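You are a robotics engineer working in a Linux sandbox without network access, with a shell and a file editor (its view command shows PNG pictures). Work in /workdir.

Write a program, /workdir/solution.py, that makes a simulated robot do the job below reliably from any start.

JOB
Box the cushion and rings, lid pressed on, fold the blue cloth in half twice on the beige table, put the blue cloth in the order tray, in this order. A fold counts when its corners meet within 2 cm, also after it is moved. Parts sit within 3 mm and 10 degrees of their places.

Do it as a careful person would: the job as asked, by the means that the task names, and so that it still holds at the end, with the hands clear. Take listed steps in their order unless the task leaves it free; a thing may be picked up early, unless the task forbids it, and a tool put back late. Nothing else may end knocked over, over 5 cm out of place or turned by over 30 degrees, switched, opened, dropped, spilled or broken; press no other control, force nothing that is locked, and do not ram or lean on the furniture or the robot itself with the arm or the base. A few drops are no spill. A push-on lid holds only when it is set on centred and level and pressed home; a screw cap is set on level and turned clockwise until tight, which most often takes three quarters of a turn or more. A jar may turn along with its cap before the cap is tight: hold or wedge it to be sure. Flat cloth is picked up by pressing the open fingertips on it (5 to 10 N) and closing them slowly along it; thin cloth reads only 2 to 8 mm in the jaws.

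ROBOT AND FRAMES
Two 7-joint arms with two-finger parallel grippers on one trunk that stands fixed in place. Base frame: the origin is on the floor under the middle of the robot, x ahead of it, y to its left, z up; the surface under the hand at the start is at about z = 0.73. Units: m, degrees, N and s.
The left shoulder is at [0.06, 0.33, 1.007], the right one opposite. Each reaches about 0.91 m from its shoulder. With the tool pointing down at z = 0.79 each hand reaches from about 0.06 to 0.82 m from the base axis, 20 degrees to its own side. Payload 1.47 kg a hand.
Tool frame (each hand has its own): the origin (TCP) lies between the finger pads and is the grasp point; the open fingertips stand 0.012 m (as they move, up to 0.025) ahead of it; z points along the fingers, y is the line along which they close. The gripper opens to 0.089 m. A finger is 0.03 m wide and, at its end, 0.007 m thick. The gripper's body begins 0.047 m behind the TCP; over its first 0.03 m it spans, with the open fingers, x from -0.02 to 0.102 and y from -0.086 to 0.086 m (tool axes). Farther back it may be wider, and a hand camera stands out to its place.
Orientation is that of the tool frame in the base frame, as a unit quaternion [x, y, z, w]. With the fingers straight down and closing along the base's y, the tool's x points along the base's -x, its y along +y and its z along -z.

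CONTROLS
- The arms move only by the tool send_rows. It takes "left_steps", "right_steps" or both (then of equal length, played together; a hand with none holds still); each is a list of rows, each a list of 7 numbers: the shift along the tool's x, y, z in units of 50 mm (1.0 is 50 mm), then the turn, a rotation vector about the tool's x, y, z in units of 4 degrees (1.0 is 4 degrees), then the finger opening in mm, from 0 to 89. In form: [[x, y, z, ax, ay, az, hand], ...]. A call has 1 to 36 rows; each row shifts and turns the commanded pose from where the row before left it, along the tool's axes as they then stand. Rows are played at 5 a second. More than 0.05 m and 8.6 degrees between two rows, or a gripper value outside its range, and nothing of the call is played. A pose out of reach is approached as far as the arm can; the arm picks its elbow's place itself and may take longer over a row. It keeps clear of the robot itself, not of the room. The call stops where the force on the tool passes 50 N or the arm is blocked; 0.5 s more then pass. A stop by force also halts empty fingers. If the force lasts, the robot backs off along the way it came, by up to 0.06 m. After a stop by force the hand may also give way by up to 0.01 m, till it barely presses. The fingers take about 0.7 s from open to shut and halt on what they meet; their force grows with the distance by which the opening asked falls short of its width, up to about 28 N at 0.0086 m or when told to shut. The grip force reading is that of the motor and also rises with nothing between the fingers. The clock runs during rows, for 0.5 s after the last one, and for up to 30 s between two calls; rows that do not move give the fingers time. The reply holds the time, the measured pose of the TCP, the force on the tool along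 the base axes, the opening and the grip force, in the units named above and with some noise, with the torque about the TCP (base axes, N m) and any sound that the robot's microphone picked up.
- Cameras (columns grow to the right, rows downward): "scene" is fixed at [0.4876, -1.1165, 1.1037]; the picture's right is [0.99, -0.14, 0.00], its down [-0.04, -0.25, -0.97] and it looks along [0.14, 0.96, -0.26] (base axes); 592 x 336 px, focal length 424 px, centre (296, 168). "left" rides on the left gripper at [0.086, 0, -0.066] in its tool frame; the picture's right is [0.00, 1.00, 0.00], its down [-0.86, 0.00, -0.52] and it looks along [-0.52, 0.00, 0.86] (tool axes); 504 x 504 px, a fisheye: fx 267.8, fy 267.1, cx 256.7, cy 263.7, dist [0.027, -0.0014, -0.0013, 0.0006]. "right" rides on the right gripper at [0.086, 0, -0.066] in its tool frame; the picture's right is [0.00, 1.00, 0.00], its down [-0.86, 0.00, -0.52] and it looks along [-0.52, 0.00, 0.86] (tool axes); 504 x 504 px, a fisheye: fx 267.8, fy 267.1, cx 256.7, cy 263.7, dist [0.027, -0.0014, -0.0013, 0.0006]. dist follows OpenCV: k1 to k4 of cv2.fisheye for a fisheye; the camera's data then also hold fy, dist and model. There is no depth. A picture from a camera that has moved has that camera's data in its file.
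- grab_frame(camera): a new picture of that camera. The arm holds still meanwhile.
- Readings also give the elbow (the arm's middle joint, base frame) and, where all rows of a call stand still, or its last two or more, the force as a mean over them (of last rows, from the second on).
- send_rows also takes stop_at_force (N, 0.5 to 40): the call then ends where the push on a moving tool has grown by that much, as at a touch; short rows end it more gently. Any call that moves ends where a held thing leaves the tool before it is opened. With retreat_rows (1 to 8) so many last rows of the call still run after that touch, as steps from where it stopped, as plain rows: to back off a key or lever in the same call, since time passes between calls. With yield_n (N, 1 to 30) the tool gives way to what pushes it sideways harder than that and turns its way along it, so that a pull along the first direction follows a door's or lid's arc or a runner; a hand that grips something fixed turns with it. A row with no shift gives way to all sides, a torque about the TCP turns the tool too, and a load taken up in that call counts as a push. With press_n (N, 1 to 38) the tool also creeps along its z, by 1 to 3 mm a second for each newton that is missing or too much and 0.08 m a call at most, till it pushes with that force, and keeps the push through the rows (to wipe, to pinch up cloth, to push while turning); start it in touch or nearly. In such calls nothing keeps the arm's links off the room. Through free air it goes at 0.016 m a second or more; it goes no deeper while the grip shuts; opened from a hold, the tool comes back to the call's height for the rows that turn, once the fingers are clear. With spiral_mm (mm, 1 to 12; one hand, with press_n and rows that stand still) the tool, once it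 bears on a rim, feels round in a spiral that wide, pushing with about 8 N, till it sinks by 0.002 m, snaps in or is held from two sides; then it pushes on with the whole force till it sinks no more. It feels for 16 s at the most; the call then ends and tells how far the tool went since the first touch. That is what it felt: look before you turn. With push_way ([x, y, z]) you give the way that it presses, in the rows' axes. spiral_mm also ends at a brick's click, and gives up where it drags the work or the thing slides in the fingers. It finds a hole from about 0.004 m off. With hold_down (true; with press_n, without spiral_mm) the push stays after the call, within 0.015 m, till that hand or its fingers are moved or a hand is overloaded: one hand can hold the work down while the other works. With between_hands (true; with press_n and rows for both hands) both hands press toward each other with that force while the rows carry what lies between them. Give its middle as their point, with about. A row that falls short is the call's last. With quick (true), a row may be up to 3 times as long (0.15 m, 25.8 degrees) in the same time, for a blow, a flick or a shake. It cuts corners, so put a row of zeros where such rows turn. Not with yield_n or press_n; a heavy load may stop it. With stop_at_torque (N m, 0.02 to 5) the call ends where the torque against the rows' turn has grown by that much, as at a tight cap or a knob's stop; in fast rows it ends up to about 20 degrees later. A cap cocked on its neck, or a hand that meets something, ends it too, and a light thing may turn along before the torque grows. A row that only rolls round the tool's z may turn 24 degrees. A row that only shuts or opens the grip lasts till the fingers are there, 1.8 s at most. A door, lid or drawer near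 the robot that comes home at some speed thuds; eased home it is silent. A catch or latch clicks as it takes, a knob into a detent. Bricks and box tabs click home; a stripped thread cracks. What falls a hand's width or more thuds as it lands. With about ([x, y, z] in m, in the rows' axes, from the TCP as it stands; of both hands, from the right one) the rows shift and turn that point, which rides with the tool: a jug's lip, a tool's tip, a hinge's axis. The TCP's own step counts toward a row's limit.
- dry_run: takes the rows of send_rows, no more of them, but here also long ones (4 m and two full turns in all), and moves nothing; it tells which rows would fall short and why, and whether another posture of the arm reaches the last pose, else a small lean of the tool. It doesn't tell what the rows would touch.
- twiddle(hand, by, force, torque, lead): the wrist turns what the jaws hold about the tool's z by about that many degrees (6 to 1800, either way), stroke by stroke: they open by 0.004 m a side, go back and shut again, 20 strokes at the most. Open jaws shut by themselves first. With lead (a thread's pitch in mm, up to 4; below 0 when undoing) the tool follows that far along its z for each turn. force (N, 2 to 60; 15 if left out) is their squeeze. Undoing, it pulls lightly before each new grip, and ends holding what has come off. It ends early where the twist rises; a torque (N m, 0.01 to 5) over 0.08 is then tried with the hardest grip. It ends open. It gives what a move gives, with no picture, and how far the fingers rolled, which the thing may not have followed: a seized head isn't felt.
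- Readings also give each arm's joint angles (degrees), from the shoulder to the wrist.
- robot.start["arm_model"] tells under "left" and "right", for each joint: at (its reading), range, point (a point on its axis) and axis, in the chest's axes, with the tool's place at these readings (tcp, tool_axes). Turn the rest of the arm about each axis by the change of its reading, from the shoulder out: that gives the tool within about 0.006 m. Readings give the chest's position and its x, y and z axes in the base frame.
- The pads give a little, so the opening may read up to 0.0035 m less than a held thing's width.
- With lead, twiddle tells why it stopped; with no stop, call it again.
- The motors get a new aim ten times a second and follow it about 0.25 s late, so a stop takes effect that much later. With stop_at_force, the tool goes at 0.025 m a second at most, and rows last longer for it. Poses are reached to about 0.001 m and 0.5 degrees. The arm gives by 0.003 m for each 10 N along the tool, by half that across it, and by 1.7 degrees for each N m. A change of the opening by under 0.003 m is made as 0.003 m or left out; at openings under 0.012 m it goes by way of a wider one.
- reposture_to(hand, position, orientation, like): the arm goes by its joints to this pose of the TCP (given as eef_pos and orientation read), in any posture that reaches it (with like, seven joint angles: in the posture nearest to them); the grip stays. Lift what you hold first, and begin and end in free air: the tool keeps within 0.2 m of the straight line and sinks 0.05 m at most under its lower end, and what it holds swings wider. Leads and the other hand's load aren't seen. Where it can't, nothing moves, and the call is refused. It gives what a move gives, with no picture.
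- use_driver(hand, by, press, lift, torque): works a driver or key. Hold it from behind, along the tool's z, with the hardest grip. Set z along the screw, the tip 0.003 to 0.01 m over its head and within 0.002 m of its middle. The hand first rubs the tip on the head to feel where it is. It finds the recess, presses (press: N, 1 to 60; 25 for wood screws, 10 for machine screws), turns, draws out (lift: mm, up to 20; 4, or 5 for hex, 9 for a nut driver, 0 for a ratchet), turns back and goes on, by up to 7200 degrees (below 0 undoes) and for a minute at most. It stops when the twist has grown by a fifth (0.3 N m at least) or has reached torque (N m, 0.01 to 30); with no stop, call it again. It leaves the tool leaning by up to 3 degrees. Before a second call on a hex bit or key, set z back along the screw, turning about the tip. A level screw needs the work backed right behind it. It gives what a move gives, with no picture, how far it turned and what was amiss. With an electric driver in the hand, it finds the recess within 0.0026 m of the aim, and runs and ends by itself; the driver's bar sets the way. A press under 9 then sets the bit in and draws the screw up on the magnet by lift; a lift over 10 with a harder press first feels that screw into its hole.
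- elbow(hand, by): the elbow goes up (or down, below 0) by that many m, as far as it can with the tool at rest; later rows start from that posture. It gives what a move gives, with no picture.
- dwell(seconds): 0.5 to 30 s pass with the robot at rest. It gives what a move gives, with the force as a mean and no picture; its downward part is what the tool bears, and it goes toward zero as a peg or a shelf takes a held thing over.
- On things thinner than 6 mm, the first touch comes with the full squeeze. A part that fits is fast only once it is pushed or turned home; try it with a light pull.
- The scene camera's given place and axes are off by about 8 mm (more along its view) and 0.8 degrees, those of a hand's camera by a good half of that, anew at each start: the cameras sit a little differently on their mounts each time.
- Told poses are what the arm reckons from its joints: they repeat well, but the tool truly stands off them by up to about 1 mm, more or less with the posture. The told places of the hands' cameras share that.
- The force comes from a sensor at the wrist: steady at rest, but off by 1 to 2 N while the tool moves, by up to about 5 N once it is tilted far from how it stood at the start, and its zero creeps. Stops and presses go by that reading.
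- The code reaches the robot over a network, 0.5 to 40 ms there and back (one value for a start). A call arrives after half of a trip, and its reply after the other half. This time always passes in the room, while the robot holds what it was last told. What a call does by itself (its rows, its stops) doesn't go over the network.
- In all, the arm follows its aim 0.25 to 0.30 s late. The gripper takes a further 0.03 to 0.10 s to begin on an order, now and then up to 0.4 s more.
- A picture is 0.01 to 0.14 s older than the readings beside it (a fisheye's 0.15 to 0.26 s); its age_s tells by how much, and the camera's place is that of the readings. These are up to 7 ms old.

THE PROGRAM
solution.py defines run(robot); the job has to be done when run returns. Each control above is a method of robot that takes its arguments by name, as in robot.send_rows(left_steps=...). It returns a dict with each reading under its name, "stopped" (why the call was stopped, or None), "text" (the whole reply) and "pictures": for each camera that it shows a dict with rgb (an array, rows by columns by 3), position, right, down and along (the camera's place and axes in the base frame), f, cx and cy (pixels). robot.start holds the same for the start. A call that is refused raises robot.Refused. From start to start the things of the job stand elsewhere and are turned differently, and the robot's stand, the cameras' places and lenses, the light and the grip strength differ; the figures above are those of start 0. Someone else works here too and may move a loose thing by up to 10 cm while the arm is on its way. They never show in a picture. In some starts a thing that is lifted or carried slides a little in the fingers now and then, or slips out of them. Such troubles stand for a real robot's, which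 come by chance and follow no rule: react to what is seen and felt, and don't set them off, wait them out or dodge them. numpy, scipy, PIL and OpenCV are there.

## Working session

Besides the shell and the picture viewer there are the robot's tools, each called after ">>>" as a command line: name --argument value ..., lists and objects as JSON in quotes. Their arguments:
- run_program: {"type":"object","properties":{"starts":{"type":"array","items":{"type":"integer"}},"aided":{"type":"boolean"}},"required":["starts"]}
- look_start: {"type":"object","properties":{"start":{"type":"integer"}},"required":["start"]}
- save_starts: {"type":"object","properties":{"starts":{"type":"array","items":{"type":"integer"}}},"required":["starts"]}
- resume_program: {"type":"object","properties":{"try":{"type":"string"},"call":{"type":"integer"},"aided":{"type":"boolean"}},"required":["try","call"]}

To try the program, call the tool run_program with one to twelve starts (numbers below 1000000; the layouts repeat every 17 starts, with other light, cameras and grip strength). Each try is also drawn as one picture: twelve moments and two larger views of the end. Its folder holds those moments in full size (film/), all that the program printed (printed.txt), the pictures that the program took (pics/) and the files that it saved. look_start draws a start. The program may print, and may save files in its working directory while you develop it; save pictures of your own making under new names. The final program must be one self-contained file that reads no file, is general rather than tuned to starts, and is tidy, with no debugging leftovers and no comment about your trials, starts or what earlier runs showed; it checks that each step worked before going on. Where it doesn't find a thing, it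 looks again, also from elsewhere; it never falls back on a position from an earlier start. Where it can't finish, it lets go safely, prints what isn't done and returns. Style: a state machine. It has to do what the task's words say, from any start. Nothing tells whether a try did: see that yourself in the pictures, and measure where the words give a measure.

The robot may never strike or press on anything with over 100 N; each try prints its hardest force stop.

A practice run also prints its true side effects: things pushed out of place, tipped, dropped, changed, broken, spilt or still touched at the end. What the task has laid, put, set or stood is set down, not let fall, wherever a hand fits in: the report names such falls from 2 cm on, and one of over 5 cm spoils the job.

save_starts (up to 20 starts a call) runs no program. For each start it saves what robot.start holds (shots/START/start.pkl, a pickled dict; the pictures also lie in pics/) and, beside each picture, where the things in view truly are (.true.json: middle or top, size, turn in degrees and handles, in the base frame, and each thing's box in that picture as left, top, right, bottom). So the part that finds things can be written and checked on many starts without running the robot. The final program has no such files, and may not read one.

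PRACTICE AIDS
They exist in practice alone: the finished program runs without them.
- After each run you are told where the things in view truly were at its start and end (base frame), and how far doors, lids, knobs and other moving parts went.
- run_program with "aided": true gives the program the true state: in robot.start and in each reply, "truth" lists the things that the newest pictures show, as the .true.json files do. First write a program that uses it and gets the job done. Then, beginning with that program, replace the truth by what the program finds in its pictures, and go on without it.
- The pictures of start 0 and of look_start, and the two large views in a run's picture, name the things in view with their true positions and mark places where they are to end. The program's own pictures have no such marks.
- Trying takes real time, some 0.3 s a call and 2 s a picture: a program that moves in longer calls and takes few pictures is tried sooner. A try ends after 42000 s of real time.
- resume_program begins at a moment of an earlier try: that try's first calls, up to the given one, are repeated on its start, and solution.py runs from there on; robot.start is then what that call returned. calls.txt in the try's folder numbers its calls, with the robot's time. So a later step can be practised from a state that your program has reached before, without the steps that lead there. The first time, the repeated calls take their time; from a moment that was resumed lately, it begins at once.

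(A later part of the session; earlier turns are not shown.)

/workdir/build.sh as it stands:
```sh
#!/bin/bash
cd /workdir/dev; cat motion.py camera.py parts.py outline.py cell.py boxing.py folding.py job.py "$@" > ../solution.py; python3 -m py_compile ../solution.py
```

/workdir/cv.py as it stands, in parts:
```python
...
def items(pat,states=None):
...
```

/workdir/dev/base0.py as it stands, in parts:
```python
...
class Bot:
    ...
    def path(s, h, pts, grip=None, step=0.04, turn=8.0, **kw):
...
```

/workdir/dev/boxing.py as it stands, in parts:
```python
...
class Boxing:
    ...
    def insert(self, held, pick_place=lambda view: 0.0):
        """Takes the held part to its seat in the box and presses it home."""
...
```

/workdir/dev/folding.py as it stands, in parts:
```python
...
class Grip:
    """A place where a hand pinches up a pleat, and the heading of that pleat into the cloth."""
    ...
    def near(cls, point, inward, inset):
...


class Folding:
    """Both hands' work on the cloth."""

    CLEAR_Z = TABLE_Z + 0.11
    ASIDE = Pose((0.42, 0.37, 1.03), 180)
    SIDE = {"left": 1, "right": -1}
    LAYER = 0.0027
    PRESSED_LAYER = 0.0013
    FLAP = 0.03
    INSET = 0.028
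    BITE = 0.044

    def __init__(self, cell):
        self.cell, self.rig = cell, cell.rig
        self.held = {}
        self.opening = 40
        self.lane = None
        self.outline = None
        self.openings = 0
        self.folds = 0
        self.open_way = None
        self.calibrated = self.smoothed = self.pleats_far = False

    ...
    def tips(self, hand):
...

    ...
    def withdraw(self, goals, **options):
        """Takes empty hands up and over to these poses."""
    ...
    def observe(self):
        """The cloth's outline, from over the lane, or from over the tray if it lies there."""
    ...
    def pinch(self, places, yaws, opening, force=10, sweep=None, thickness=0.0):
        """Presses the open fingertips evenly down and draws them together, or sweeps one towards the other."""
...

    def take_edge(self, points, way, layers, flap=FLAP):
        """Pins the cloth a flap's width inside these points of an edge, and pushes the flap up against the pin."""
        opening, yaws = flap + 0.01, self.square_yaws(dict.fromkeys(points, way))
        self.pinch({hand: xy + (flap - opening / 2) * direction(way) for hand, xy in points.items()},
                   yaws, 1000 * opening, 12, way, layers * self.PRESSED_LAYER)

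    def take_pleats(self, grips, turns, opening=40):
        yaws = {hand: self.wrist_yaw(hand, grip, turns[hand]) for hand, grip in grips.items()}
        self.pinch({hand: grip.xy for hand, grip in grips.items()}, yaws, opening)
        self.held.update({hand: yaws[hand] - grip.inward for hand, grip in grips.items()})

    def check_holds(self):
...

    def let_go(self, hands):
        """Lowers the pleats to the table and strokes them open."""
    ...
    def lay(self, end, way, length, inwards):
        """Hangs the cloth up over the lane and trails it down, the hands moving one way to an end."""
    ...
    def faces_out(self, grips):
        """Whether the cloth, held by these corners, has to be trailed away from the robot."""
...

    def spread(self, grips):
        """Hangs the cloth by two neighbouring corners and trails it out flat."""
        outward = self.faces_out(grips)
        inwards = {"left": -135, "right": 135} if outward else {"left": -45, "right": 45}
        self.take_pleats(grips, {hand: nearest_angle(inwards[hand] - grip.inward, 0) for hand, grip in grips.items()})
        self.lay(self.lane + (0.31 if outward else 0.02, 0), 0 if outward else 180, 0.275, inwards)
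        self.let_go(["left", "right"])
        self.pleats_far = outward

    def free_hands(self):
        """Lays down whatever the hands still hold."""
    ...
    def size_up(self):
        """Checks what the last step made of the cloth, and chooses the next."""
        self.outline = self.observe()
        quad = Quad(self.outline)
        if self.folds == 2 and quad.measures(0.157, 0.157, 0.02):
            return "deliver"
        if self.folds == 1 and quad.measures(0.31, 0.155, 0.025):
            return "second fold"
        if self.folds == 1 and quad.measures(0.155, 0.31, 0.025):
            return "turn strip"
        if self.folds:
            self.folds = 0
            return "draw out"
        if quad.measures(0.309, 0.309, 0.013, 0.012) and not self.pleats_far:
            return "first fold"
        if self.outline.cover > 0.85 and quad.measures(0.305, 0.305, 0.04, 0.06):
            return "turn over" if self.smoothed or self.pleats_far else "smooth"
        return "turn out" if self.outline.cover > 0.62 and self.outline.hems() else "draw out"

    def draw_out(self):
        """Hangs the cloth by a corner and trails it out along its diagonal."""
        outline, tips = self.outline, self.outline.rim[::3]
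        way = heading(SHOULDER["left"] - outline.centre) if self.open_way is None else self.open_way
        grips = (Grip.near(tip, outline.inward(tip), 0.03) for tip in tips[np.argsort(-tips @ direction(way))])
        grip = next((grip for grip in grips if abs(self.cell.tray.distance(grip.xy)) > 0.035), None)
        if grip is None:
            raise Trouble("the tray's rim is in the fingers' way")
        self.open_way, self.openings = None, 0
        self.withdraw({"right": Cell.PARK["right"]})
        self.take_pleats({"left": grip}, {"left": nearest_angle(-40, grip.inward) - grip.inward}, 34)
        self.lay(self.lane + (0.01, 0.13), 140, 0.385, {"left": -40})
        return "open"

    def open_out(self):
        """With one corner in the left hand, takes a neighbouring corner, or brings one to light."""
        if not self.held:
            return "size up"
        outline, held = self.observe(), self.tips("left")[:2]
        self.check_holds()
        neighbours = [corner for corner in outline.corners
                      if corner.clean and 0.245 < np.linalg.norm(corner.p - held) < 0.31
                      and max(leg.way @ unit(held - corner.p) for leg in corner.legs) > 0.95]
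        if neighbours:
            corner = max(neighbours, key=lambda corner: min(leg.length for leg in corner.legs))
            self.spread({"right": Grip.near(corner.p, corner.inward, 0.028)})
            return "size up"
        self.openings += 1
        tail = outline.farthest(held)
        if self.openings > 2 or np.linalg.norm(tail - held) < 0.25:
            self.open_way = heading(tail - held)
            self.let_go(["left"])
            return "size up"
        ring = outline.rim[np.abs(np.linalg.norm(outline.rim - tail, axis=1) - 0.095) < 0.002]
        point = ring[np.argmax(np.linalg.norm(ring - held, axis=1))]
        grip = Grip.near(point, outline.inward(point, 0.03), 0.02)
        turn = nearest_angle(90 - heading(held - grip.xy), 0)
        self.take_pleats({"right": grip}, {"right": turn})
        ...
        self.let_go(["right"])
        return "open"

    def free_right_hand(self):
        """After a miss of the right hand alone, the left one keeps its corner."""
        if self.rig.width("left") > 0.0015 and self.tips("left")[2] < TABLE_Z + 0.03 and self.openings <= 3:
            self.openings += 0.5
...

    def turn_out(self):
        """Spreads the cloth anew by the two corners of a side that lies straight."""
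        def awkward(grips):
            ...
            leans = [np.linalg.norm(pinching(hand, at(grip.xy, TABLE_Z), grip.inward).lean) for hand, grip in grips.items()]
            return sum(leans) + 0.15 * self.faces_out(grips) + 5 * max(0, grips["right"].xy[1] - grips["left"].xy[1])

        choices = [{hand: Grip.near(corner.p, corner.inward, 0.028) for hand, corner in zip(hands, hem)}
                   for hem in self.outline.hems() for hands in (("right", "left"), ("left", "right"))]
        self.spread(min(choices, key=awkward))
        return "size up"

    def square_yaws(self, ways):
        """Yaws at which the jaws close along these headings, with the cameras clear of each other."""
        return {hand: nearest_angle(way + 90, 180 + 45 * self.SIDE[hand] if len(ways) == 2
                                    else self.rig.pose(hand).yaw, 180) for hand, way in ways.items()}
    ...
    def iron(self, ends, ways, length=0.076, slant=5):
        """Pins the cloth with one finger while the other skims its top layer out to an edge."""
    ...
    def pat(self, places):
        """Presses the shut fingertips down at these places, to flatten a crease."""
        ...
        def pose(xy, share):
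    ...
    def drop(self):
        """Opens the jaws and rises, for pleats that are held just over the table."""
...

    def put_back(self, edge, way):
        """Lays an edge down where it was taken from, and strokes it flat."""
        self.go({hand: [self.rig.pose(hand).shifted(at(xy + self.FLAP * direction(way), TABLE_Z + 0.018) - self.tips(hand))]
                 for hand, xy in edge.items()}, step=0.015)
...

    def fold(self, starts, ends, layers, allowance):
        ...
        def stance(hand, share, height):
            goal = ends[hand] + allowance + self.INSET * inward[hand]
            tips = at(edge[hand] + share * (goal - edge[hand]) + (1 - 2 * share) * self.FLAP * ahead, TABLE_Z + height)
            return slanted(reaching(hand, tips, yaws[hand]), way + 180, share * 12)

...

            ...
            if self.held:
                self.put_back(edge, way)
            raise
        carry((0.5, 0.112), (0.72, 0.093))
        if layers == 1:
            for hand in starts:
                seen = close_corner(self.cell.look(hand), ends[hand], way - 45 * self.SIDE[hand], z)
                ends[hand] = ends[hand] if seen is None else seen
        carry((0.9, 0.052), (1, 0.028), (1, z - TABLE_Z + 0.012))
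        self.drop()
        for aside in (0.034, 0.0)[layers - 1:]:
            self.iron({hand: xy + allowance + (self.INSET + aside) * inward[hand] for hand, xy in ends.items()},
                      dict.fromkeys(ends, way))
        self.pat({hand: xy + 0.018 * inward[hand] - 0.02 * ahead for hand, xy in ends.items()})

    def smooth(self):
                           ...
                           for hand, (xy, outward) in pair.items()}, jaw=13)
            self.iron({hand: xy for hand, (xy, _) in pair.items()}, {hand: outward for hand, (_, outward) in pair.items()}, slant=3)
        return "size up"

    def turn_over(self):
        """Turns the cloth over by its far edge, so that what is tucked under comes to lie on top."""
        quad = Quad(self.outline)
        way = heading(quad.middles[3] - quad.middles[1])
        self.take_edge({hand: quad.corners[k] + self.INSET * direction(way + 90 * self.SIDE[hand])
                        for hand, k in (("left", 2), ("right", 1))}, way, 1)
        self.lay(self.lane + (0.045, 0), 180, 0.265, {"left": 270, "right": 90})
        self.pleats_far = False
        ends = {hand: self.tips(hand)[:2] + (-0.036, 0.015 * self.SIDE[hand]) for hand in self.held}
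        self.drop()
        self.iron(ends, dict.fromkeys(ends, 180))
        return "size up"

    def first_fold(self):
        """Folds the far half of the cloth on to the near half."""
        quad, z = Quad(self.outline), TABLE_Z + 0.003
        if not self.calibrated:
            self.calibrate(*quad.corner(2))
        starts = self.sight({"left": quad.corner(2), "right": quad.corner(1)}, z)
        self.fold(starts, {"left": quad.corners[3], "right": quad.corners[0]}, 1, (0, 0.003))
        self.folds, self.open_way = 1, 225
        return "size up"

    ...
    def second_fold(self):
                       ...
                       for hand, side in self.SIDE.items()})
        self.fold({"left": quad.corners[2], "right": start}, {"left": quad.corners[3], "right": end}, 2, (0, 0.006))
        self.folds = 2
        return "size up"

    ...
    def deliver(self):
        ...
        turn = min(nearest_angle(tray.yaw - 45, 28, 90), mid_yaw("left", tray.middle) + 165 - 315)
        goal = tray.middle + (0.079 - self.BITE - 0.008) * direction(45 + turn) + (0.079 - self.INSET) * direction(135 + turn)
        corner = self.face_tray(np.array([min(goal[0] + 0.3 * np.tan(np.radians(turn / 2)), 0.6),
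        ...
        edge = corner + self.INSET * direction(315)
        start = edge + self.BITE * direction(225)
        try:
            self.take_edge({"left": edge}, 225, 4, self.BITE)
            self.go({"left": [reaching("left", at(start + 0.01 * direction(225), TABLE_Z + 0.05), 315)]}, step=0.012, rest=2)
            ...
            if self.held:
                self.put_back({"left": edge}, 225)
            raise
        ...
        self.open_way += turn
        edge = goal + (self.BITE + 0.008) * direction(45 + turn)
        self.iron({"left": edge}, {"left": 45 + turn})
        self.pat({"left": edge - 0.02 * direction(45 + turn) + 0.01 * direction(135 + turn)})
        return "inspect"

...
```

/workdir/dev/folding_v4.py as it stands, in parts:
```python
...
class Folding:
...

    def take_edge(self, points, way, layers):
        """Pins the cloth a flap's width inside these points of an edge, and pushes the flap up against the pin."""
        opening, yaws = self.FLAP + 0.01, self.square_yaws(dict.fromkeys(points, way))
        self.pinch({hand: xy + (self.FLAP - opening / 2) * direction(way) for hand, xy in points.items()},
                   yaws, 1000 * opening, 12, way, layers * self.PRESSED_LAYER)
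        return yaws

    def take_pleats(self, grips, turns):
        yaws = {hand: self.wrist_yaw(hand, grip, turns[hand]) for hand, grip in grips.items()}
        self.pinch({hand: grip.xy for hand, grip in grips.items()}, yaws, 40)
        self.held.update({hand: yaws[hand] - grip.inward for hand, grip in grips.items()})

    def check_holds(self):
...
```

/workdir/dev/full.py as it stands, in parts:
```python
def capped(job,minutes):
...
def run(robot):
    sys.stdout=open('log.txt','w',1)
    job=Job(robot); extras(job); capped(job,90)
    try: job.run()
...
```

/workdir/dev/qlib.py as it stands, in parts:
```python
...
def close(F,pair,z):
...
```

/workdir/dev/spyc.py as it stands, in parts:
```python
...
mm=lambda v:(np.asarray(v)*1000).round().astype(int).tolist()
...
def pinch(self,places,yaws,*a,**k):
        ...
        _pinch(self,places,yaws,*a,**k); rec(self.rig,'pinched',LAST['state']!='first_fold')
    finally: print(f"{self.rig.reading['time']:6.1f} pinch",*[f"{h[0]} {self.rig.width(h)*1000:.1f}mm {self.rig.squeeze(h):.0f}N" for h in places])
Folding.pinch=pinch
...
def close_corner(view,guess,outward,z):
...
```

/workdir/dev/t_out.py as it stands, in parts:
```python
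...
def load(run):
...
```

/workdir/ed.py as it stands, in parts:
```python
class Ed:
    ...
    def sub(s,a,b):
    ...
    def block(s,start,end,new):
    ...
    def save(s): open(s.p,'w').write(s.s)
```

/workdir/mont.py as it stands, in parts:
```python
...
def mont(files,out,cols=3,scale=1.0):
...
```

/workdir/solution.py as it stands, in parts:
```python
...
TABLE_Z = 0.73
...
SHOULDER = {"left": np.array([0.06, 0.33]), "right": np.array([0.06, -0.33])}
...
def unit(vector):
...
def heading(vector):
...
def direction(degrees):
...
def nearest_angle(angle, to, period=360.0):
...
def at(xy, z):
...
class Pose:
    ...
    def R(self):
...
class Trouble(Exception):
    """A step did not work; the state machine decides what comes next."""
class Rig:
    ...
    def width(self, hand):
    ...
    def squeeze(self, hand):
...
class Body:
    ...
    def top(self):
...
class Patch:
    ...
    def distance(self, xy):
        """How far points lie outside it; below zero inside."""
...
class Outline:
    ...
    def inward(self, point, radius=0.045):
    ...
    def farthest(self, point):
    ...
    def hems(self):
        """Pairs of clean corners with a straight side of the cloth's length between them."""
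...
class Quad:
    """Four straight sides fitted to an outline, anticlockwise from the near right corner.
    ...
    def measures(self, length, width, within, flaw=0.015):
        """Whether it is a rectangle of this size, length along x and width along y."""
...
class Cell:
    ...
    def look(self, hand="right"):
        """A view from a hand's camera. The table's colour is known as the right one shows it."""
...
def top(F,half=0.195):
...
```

```bash
cd /workdir
cp dev/folding.py dev/folding_v6.py; cat ed.py; grep -n "class Patch" -A32 dev/parts.py; cat dev/camera.py | sed -n 1,146p
```

```text
class Ed:
    def __init__(s,p): s.p='/workdir/dev/'+p; s.s=open(s.p).read()
    def sub(s,a,b):
        assert s.s.count(a)==1,(s.s.count(a),a); s.s=s.s.replace(a,b)
    def block(s,start,end,new):
        assert s.s.count(start)==1,(s.s.count(start),start)
        i=s.s.index(start); j=s.s.index(end,i) if end else len(s.s); s.s=s.s[:i]+new+s.s[j:]
    def save(s): open(s.p,'w').write(s.s)
277:class Patch:
278-    """A rectangle on the table: the footprint of the board, the tray or a part."""
279-
280-    def __init__(self, middle, length, width, yaw):
281-        self.middle, self.half, self.yaw = np.asarray(middle)[:2], np.array([length, width]) / 2, yaw
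282-        self.axes = turn_z(yaw)[:2, :2]
283-        self.corners = self.middle + rectangle(length, width, 0)[:, :2] @ self.axes.T
284-
285-    def distance(self, xy):
286-        """How far points lie outside it; below zero inside."""
287-        beyond = np.abs((np.asarray(xy)[..., :2] - self.middle) @ self.axes) - self.half
288-        return np.linalg.norm(np.maximum(beyond, 0), axis=-1) + np.minimum(beyond.max(-1), 0)
289-
290-
291-def patch_of(grid, mask, sizes):
292-    """The rectangle round the mask's largest blob, if its sides are within these sizes."""
293-    blob = largest(ndimage.binary_opening(mask, iterations=int(0.006 / grid.cell)))
294-    if not blob.any():
295-        return None
296-    middle, length, width, yaw = long_side(grid.to_xy(np.argwhere(blob)[:, ::-1]))
297-    return Patch(middle, length, width, yaw) if sizes[0] < width and length < sizes[1] else None
298-
299-
300-def spot_board(view, grid):
301-    z = TABLE_Z + 0.009
302-    level, green, blue = (grid.warp(view, image, z) for image in (view.level, view.green, view.blue))
303-    grey = (blue - 0.1 * level > 0.085) & (blue > 0.02) & (blue < 0.22) & (np.abs(green) < 0.13) & (level < -0.25)
304-    return patch_of(grid, grey & on_table(view, grid, z), (0.17, 0.28))
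305-
306-
307-def spot_tray(view, grid):
308-    z = TABLE_Z + 0.024
309-    green, blue = grid.warp(view, view.green, z), grid.warp(view, view.blue, z)


# --------------------------------------------------------------------------
# Cameras and colours
# --------------------------------------------------------------------------

class View:
    """A picture from a hand camera, with the camera's mounting error taken out.

    The error is a shift (m) and a rotation vector, both in the camera's axes.
    Colours are taken against the table's: level is the log of the brightness,
    green that of green over red, and blue that of blue over green.
    """

    def __init__(self, picture, mount, table, colour=None):
        self.table = table
        self.rgb = np.ascontiguousarray(picture["rgb"])
        self.told_p = np.array(picture["position"], float)
        u, _, vt = np.linalg.svd(np.stack([picture[k] for k in ("right", "down", "along")], 1))
        self.told_R = u @ vt
        self.focal = np.array([picture["f"], picture.get("fy", picture["f"])], float)
        self.centre = np.array([picture["cx"], picture["cy"]], float)
        self.dist = np.array(picture["dist"], float)
        self.remount(mount)
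        self.white = self.table_colour()
        if colour is not None:
            self.white = colour * self.white[1] / colour[1]
        self.colour = self.rgb.astype(np.float32) / self.white
        logs = np.log(cv2.GaussianBlur(self.colour, (0, 0), 0.8) + 0.025)
        self.level = logs[..., 1]
        self.green = logs[..., 1] - logs[..., 0]
        self.blue = logs[..., 2] - logs[..., 1]

    def table_colour(self):
        """The bare table's colour: that of the brighter part of what lies under the camera."""
        pixels = Grid(self.p, 0.2, 0.004).warp(self, self.rgb, TABLE_Z).reshape(-1, 3).astype(np.float32)
        return np.median(pixels[pixels.sum(1) >= np.percentile(pixels.sum(1), 70)], axis=0) + 1

    def remount(self, mount):
        self.p = self.told_p + self.told_R @ mount[:3]
        self.R = self.told_R @ rotation(mount[3:])

    def bend(self, angle):
        k, square = self.dist, angle * angle
        return angle * (1 + square * (k[0] + square * (k[1] + square * (k[2] + square * k[3]))))

    def project(self, points):
        local = (np.asarray(points) - self.p) @ self.R
        radius = np.hypot(local[..., 0], local[..., 1]) + 1e-12
        scale = self.bend(np.arctan2(radius, local[..., 2])) / radius
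        return self.centre + self.focal * local[..., :2] * scale[..., None]

    def rays(self, pixels):
        flat = (np.asarray(pixels, float) - self.centre) / self.focal
        radius = np.linalg.norm(flat, axis=-1) + 1e-12
        angle = radius.copy()
        for _ in range(6):
            angle += radius - self.bend(angle)
        local = np.concatenate([flat * (np.sin(angle) / radius)[..., None], np.cos(angle)[..., None]], -1)
        return local @ self.R.T

    def on_plane(self, pixels, z):
        rays = self.rays(pixels)
        return self.p + rays * ((z - self.p[2]) / np.minimum(rays[..., 2], -1e-3))[..., None]

    def sample(self, image, pixels):
        pixels = np.asarray(pixels, np.float32)
        return cv2.remap(image, pixels[..., 0], pixels[..., 1], cv2.INTER_LINEAR)


class Grid:
    """A square raster on a level plane: rows run along x, columns along y."""

    def __init__(self, centre, half, cell):
        self.cell = cell
        self.size = int(round(2 * half / cell))
        self.origin = np.asarray(centre, float)[:2] - half

    def points(self, z):
        steps = np.arange(self.size) * self.cell
        return np.stack(np.broadcast_arrays(self.origin[0] + steps[:, None], self.origin[1] + steps[None, :], z), -1)

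    def to_xy(self, pixels):
        return self.origin + np.asarray(pixels, float)[..., ::-1] * self.cell

    def to_pixels(self, xy):
        return ((np.asarray(xy, float)[..., :2] - self.origin) / self.cell)[..., ::-1]

    def warp(self, view, image, z):
        return view.sample(image, view.project(self.points(z)))

    def shown(self, view, z):
        return self.warp(view, np.ones_like(view.level), z) > 0.99


def flatten(eye, points, z):
    """Where points appear on a level plane, seen from the eye."""
    return eye[:2] + (points[..., :2] - eye[:2]) * ((z - eye[2]) / (points[..., 2] - eye[2]))[..., None]


def blobs(mask):
    labels, count = ndimage.label(mask)
    return [labels == k + 1 for k in range(count)]


def largest(mask):
    labels, count = ndimage.label(mask)
    return labels == 1 + np.argmax(np.bincount(labels.ravel())[1:]) if count else mask


def bare_table(view, grid):
    """Where the view shows a top of the table's or the board's colour."""
    level, green, blue = (grid.warp(view, image, TABLE_Z) for image in (view.level, view.green, view.blue))
    like = (np.abs(green) < 0.09) & (np.abs(blue - 0.02) < 0.14) & (level > -1.2) & grid.shown(view, TABLE_Z)
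    return largest(ndimage.binary_opening(like, iterations=max(1, int(0.005 / grid.cell))))


class Table:
    """The table's colour, and its near and right edges as far as views from high up have shown them."""

    def __init__(self):
        self.colour = None
        self.corner = np.full(2, np.inf)

    def extend(self, view):
        if self.colour is None:
            self.colour = view.white
        grid = Grid(view.p, 0.36, 0.002)
        level, green, blue = (grid.warp(view, image, TABLE_Z) for image in (view.level, view.green, view.blue))
        plain = (np.abs(green) < 0.06) & (np.abs(blue) < 0.08) & (level > -0.6)
        plain = largest(ndimage.binary_opening(plain & grid.shown(view, TABLE_Z), iterations=3))
        if not plain.any():
            return
        for axis in (0, 1):
            count = plain.sum(1 - axis)
            begins = ndimage.median_filter(count, 9) > 0.3 * count.max()
            self.corner[axis] = min(self.corner[axis], grid.origin[axis] + grid.cell * np.argmax(begins))

    def depth(self, xy):
        """How far points lie inside these edges."""
        return (np.asarray(xy)[..., :2] - self.corner).min(-1)


def on_table(view, grid, z):
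    """Where the grid has the table for its background."""
    return view.table.depth(flatten(view.p, grid.points(z), TABLE_Z)) > 0.008
```

```bash
cd /workdir && cat > mc.py <<'EOF'
import pickle,glob,sys,numpy as np,cv2
sys.path.insert(0,'.')
from mont import mont
ims=[]; mm=lambda v:','.join(f'{x*1000:.0f}' for x in v)
for run in sys.argv[1:]:
  for d in sorted(glob.glob(f'runs/{run}*')):
    try: C=pickle.load(open(d+'/close.pkl','rb'))
    except Exception: continue
    s=''
    for c in C:
        if c['state']=='first_fold' and 90<c['outward']%360<270:
            T=c['C']; 
            if T is None: continue
            q=T[np.argmin(np.linalg.norm(T[:,:2]-c['guess'],axis=1)+(T[:,2]>0.78))]
            s+=f" {c['hand'][0]} g {mm(c['guess']-q[:2])} s {mm(c['r']-q[:2]) if c['r'] is not None else None} z{(q[2]-.73)*1000:.0f} |"
            if c['r'] is None or np.linalg.norm(c['r']-q[:2])>0.011:
                im=c['pic']['rgb'][60:460,40:440,::-1].copy(); im=cv2.convertScaleAbs(im,alpha=130/im.mean()); cv2.putText(im,d[-2:]+c['hand'][0]+(' none' if c['r'] is None else ' '+mm(c['r']-q[:2])),(5,30),0,1,(0,255,255),2); ims.append(im)
    print(d[-2:],s)
mont(ims[:15],'v/a.png',5,0.75)
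EOF
python3 mc.py 097 099
```

```text
58  l g -4,5 s 3,3 z10 | r g -7,-4 s 2,-4 z1 |
59  l g -1,1 s 7,7 z6 | r g -1,-6 s -4,1 z15 |
60 
61  l g 6,6 s -1,-0 z5 | r g 1,-2 s -1,3 z3 | l g 2,5 s -1,-1 z7 | r g 4,-9 s -3,5 z6 |
62  l g -0,2 s 2,-2 z3 | r g -7,-3 s -4,1 z1 |
63 
64  l g 2,2 s 3,-1 z4 | r g 2,-0 s -3,6 z6 |
65  l g 0,4 s 1,-0 z5 | r g -9,-1 s -5,-3 z13 |
66  l g -9,-2 s 1,2 z12 | r g -6,-6 s -5,-7 z14 |
67  l g -25,6 s -11,6 z28 | r g -7,0 s -7,-0 z14 |
68  l g 13,3 s -4,2 z8 | r g -10,1 s -8,-1 z13 |
69  l g 2,5 s 9,7 z1 | r g -5,-4 s -2,1 z8 |
70  l g 0,7 s -6,-0 z5 | r g -9,2 s -6,2 z12 | l g -10,4 s -4,3 z1 | r g -3,-3 s -2,2 z11 |
71 
72  l g -5,-3 s -5,-3 z4 | r g 3,-3 s -0,-1 z1 |
73  l g -2,0 s 6,1 z8 | r g -5,-5 s -4,-1 z1 | l g -14,0 s -0,6 z1 | r g 4,-9 s -7,-1 z14 |
74  l g 3,1 s 4,1 z2 | r g 0,-7 s -1,-1 z5 |
75  l g -2,-2 s -1,-1 z9 | r g -8,-5 s -6,-0 z16 |
76  l g -5,0 s -3,6 z16 | r g -5,-10 s -0,-1 z1 | l g -8,-7 s 4,4 z11 | r g -11,-1 s -7,-1 z14 |
77  l g 6,7 s 4,1 z1 | r g -2,-3 s 1,2 z2 |
78  l g -5,6 s 5,7 z7 | r g -3,5 s 1,-1 z5 | l g -9,-2 s -0,3 z11 | r g 2,-9 s -2,-4 z11 |
79  l g -8,1 s -6,3 z8 | r g 10,-4 s -6,-1 z5 | l g -9,17 s -18,10 z1 | r g -4,2 s -4,1 z1 | l g -4,-2 s -5,-2 z1 | r g -11,-6 s -11,-10 z16 |
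80  l g -1,3 s -1,4 z1 | r g -6,-4 s -10,-1 z23 |
81  l g -7,-0 s -4,-3 z8 | r g -1,-1 s -0,-3 z2 | l g -8,2 s -11,-0 z14 | r g 6,-1 s -1,-3 z6 |
```

View /workdir/v/a.png

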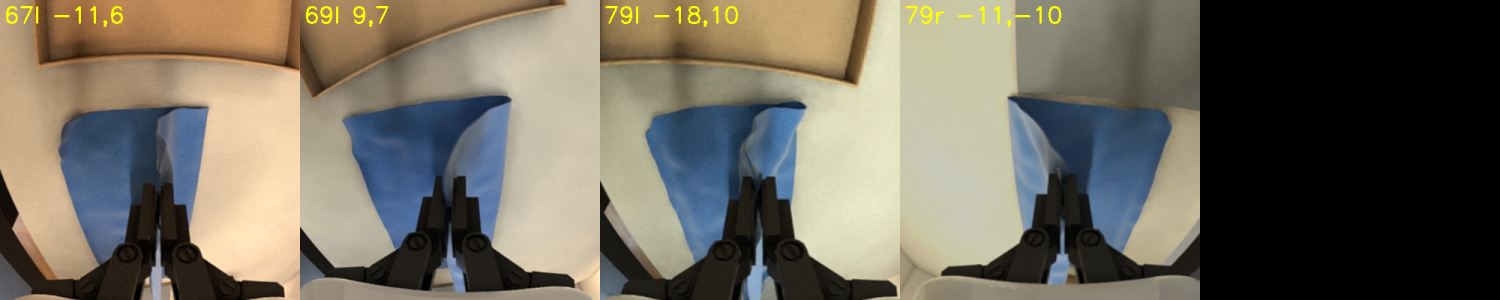

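```bash
cd /workdir && cat > e.py <<'EOF'
from ed import Ed
e=Ed('folding.py')
e.sub('''    FLAP = 0.03
    INSET = 0.028
    BITE = 0.044
''','''    FLAP = {1: 0.03, 2: 0.04, 4: 0.06}
    INSET = 0.028
''')
e.sub('''        self.openings = 0
        self.folds = 0
''','''        self.draws = self.openings = self.flips = self.folds = 0
''')
e.sub("self.calibrated = self.smoothed = self.pleats_far = False","self.calibrated = self.smoothed = self.held_far = False")
e.block("    def take_edge(","    def take_pleats(",'''    def take_edge(self, points, way, layers):
        """Pins the cloth a flap's width inside these points of an edge, and pushes the flap up against the pin."""
        flap, yaws = self.FLAP[layers], self.square_yaws(dict.fromkeys(points, way))
        opening = flap + 0.01
        self.pinch({hand: xy + (flap - opening / 2) * direction(way) for hand, xy in points.items()},
                   yaws, 1000 * opening, 12, way, layers * self.PRESSED_LAYER)

    def level(self, xy):
        """Whether both fingertips find one surface here, clear of the board's edge and the tray's rim."""
        return abs(self.cell.tray.distance(xy)) > 0.035 and abs(self.cell.board.distance(xy)) > 0.028

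''')
e.sub("        self.pleats_far = outward\n","        self.held_far = outward\n")
e.block("        if quad.measures(0.309, 0.309, 0.013, 0.012)","        return \"turn out\" if",'''        leeway = 0.012 + 0.002 * min(self.flips, 3)
        if quad.measures(0.309, 0.309, leeway + 0.001, leeway):
            return "first fold"
        if self.outline.cover > 0.85 and quad.measures(0.305, 0.305, 0.04, 0.06):
            return "turn over" if self.smoothed else "smooth"
''')
e.block("        grip = next((grip for grip in grips if abs(","        self.lay(self.lane + (0.01, 0.13)",'''        grip = next((grip for grip in grips
                     if self.level(grip.xy) and np.linalg.norm(grip.xy - SHOULDER["left"]) < 0.74), None)
        if grip is None:
            raise Trouble("no part of the cloth's rim can be taken")
        self.open_way, self.openings, self.draws = None, 0, self.draws + 1
        self.withdraw({"right": Cell.PARK["right"]})
        self.take_pleats({"left": grip}, {"left": nearest_angle(-40, grip.inward) - grip.inward},
                         (48, 40, 34)[self.draws % 3])
''')
e.block("    def open_out(self):","        turn = nearest_angle(90 - heading(held",'''    def neighbour(self, outline, held):
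        """A grip on a corner next to the held one: a clean one, or else the blunt apex of a triangle."""
        corners = [corner for corner in outline.corners
                   if corner.clean and 0.245 < np.linalg.norm(corner.p - held) < 0.31
                   and max(leg.way @ unit(held - corner.p) for leg in corner.legs) > 0.95]
        if corners:
            corner = max(corners, key=lambda corner: min(leg.length for leg in corner.legs))
            return Grip.near(corner.p, corner.inward, 0.028)
        apex = outline.rim[outline.rim[:, 0] > outline.rim[:, 0].max() - 0.008].mean(0)
        if outline.farthest(held)[0] < held[0] + 0.14 < apex[0] and 0.22 < np.linalg.norm(apex - held) < 0.31:
            return Grip.near(apex, outline.inward(apex), 0.024)
        return None

    def open_out(self):
        """With one corner in the left hand, takes a neighbouring corner, or brings one to light.

        Cloth that does not reach a diagonal's length is not held by a corner, but its tail is one.
        """
        if not self.held:
            return "size up"
        outline, held = self.observe(), self.tips("left")[:2]
        self.check_holds()
        tail, grip = outline.farthest(held), self.neighbour(outline, held)
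        self.openings += 1
        if self.openings > 3 or np.linalg.norm(tail - held) < 0.335:
            self.open_way = max(heading(tail - held), -35)
            self.let_go(["left"])
            return "size up"
        if grip:
            self.spread({"right": grip})
            return "size up"
        ring = outline.rim[np.abs(np.linalg.norm(outline.rim - tail, axis=1) - 0.095) < 0.002]
        grips = (Grip.near(point, outline.inward(point, 0.03), 0.02) for point in ring)
        grip = max(grips, key=lambda grip: np.linalg.norm(grip.xy - held) + self.level(grip.xy))
''')
e.block("        if self.rig.width(\"left\") > 0.0015 and self.tips","    def turn_out(",'''        if self.rig.width("left") < 0.0015 or self.tips("left")[2] > TABLE_Z + 0.03:
            self.free_hands()
        elif "right" in self.held:
            self.let_go(["right"])

''')
e.sub('''            return sum(leans) + 0.15 * self.faces_out(grips) + 5 * max(0, grips["right"].xy[1] - grips["left"].xy[1])
''','''            return sum(leans) + 0.15 * self.faces_out(grips) + 5 * max(0, grips["right"].xy[1] - grips["left"].xy[1])
''')
e.sub('''                   for hem in self.outline.hems() for hands in (("right", "left"), ("left", "right"))]
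        self.spread(min(choices, key=awkward))
''','''                   for hem in self.outline.hems() for hands in (("right", "left"), ("left", "right"))]
        choices = [grips for grips in choices if all(self.level(grip.xy) for grip in grips.values())]
        self.turn_outs += 1
        if not choices or self.turn_outs % 4 == 0:
            return "draw out"
        self.spread(min(choices, key=awkward))
''')
e.sub("self.draws = self.openings = self.flips","self.draws = self.openings = self.turn_outs = self.flips")
e.sub('''    def put_back(self, edge, way):''','''    def put_back(self, edge, way, layers):''')
e.sub("at(xy + self.FLAP * direction(way), TABLE_Z + 0.018)","at(xy + self.FLAP[layers] * direction(way), TABLE_Z + 0.018)")
e.sub("goal = ends[hand] + allowance + self.INSET * inward[hand]","goal = ends[hand] + allowance[hand] + self.INSET * inward[hand]")
e.sub("(1 - 2 * share) * self.FLAP * ahead","(1 - 2 * share) * self.FLAP[layers] * ahead")
e.sub("self.put_back(edge, way)","self.put_back(edge, way, layers)")
e.sub('''        if layers == 1:
            for hand in starts:
                seen = close_corner(self.cell.look(hand), ends[hand], way - 45 * self.SIDE[hand], z)
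                ends[hand] = ends[hand] if seen is None else seen
''','''        for hand in starts:
            seen = close_corner(self.cell.look(hand), ends[hand], way - 45 * self.SIDE[hand], z)
            ends[hand] = ends[hand] if seen is None else seen
''')
e.sub("{hand: xy + allowance + (self.INSET + aside)","{hand: xy + allowance[hand] + (self.INSET + aside)")
e.sub("xy + 0.018 * inward[hand] - 0.02 * ahead","xy + 0.016 * inward[hand] - 0.013 * ahead")
e.sub("for hand, (_, outward) in pair.items()}, slant=3)","for hand, (_, outward) in pair.items()}, slant=2)")
e.block("    def turn_over(self):","    def first_fold(",'''    def turn_over(self):
        """Turns the cloth over by the edge that was held last, so that what is tucked under comes to lie on top."""
        quad, self.flips = Quad(self.outline), self.flips + 1
        left, right = quad.corners[[2, 1] if self.held_far else [3, 0]]
        way, end = (180, 0.045) if self.held_far else (0, 0.285)
        points = {}
        for hand, corner, other in (("left", left, right), ("right", right, left)):
            blunt = np.linalg.norm(self.outline.rim - corner, axis=1).min()
            points[hand] = corner + (self.INSET + 1.4 * blunt) * unit(other - corner)
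        self.take_edge(points, nearest_angle(heading(left - right) + 90, way, 180), 1)
        self.lay(self.lane + (end, 0), way, 0.265, {"left": 270, "right": 90})
        self.held_far = not self.held_far
        ends = {hand: self.tips(hand)[:2] + 0.036 * direction(way) + (0, 0.015 * self.SIDE[hand]) for hand in self.held}
        self.drop()
        self.iron(ends, dict.fromkeys(ends, way))
        return "size up"

''')
e.sub('''"right": quad.corners[0]}, 1, (0, 0.003))
        self.folds, self.open_way = 1, 225''','''"right": quad.corners[0]}, 1,
                  {"left": (-0.005, 0.002), "right": (0, 0.001)})
        self.folds, self.flips, self.open_way = 1, 0, 225''')
e.sub('''"right": end}, 2, (0, 0.006))''','''"right": end}, 2,
                  dict.fromkeys(self.SIDE, (0.007, 0.005)))''')
e.sub("goal = tray.middle + (0.079 - self.BITE - 0.008) * direction(45 + turn) + (0.079 - self.INSET) * direction(135 + turn)",
      "goal = tray.middle + 0.033 * direction(45 + turn) + 0.053 * direction(135 + turn)")
e.sub("start = edge + self.BITE * direction(225)","start = edge + self.FLAP[4] * direction(225)")
e.sub('''self.take_edge({"left": edge}, 225, 4, self.BITE)''','''self.take_edge({"left": edge}, 225, 4)''')
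e.sub('''self.put_back({"left": edge}, 225)''','''self.put_back({"left": edge}, 225, 4)''')
e.block("        edge = goal + (self.BITE + 0.008)","        return \"inspect\"",'''        self.iron({"left": goal + 0.056 * direction(45 + turn)}, {"left": 45 + turn})
        for along in (0.018, 0.036):
            self.pat({"left": goal + along * direction(45 + turn) + 0.01 * direction(135 + turn)})
''')
e.save()
e=Ed('spyc.py')
e.sub('''{self.rig.squeeze(h):.0f}N" for h in places])''','''{self.rig.squeeze(h):.0f}N" for h in places],*([] if LAST['state'] in ('first_fold','second_fold','deliver') else [f"{h[0]}@{mm(places[h])} lean {np.degrees(np.linalg.norm(self.rig.pose(h).lean)):.0f} cant {np.degrees(self.rig.pose(h).R[2,1]):.0f}" for h in places]))''')
e.save()
e=Ed('full.py'); e.sub("capped(job,90)","capped(job,75)"); e.save()
EOF
python3 e.py && grep -n "pleats_far\|BITE\|self.FLAP\b[^[]" dev/folding.py dev/spyc.py dev/full.py; ./build.sh spy.py spyc.py full.py && python3 -m pyflakes solution.py 2>/dev/null | head
```

```text
(no output)
```

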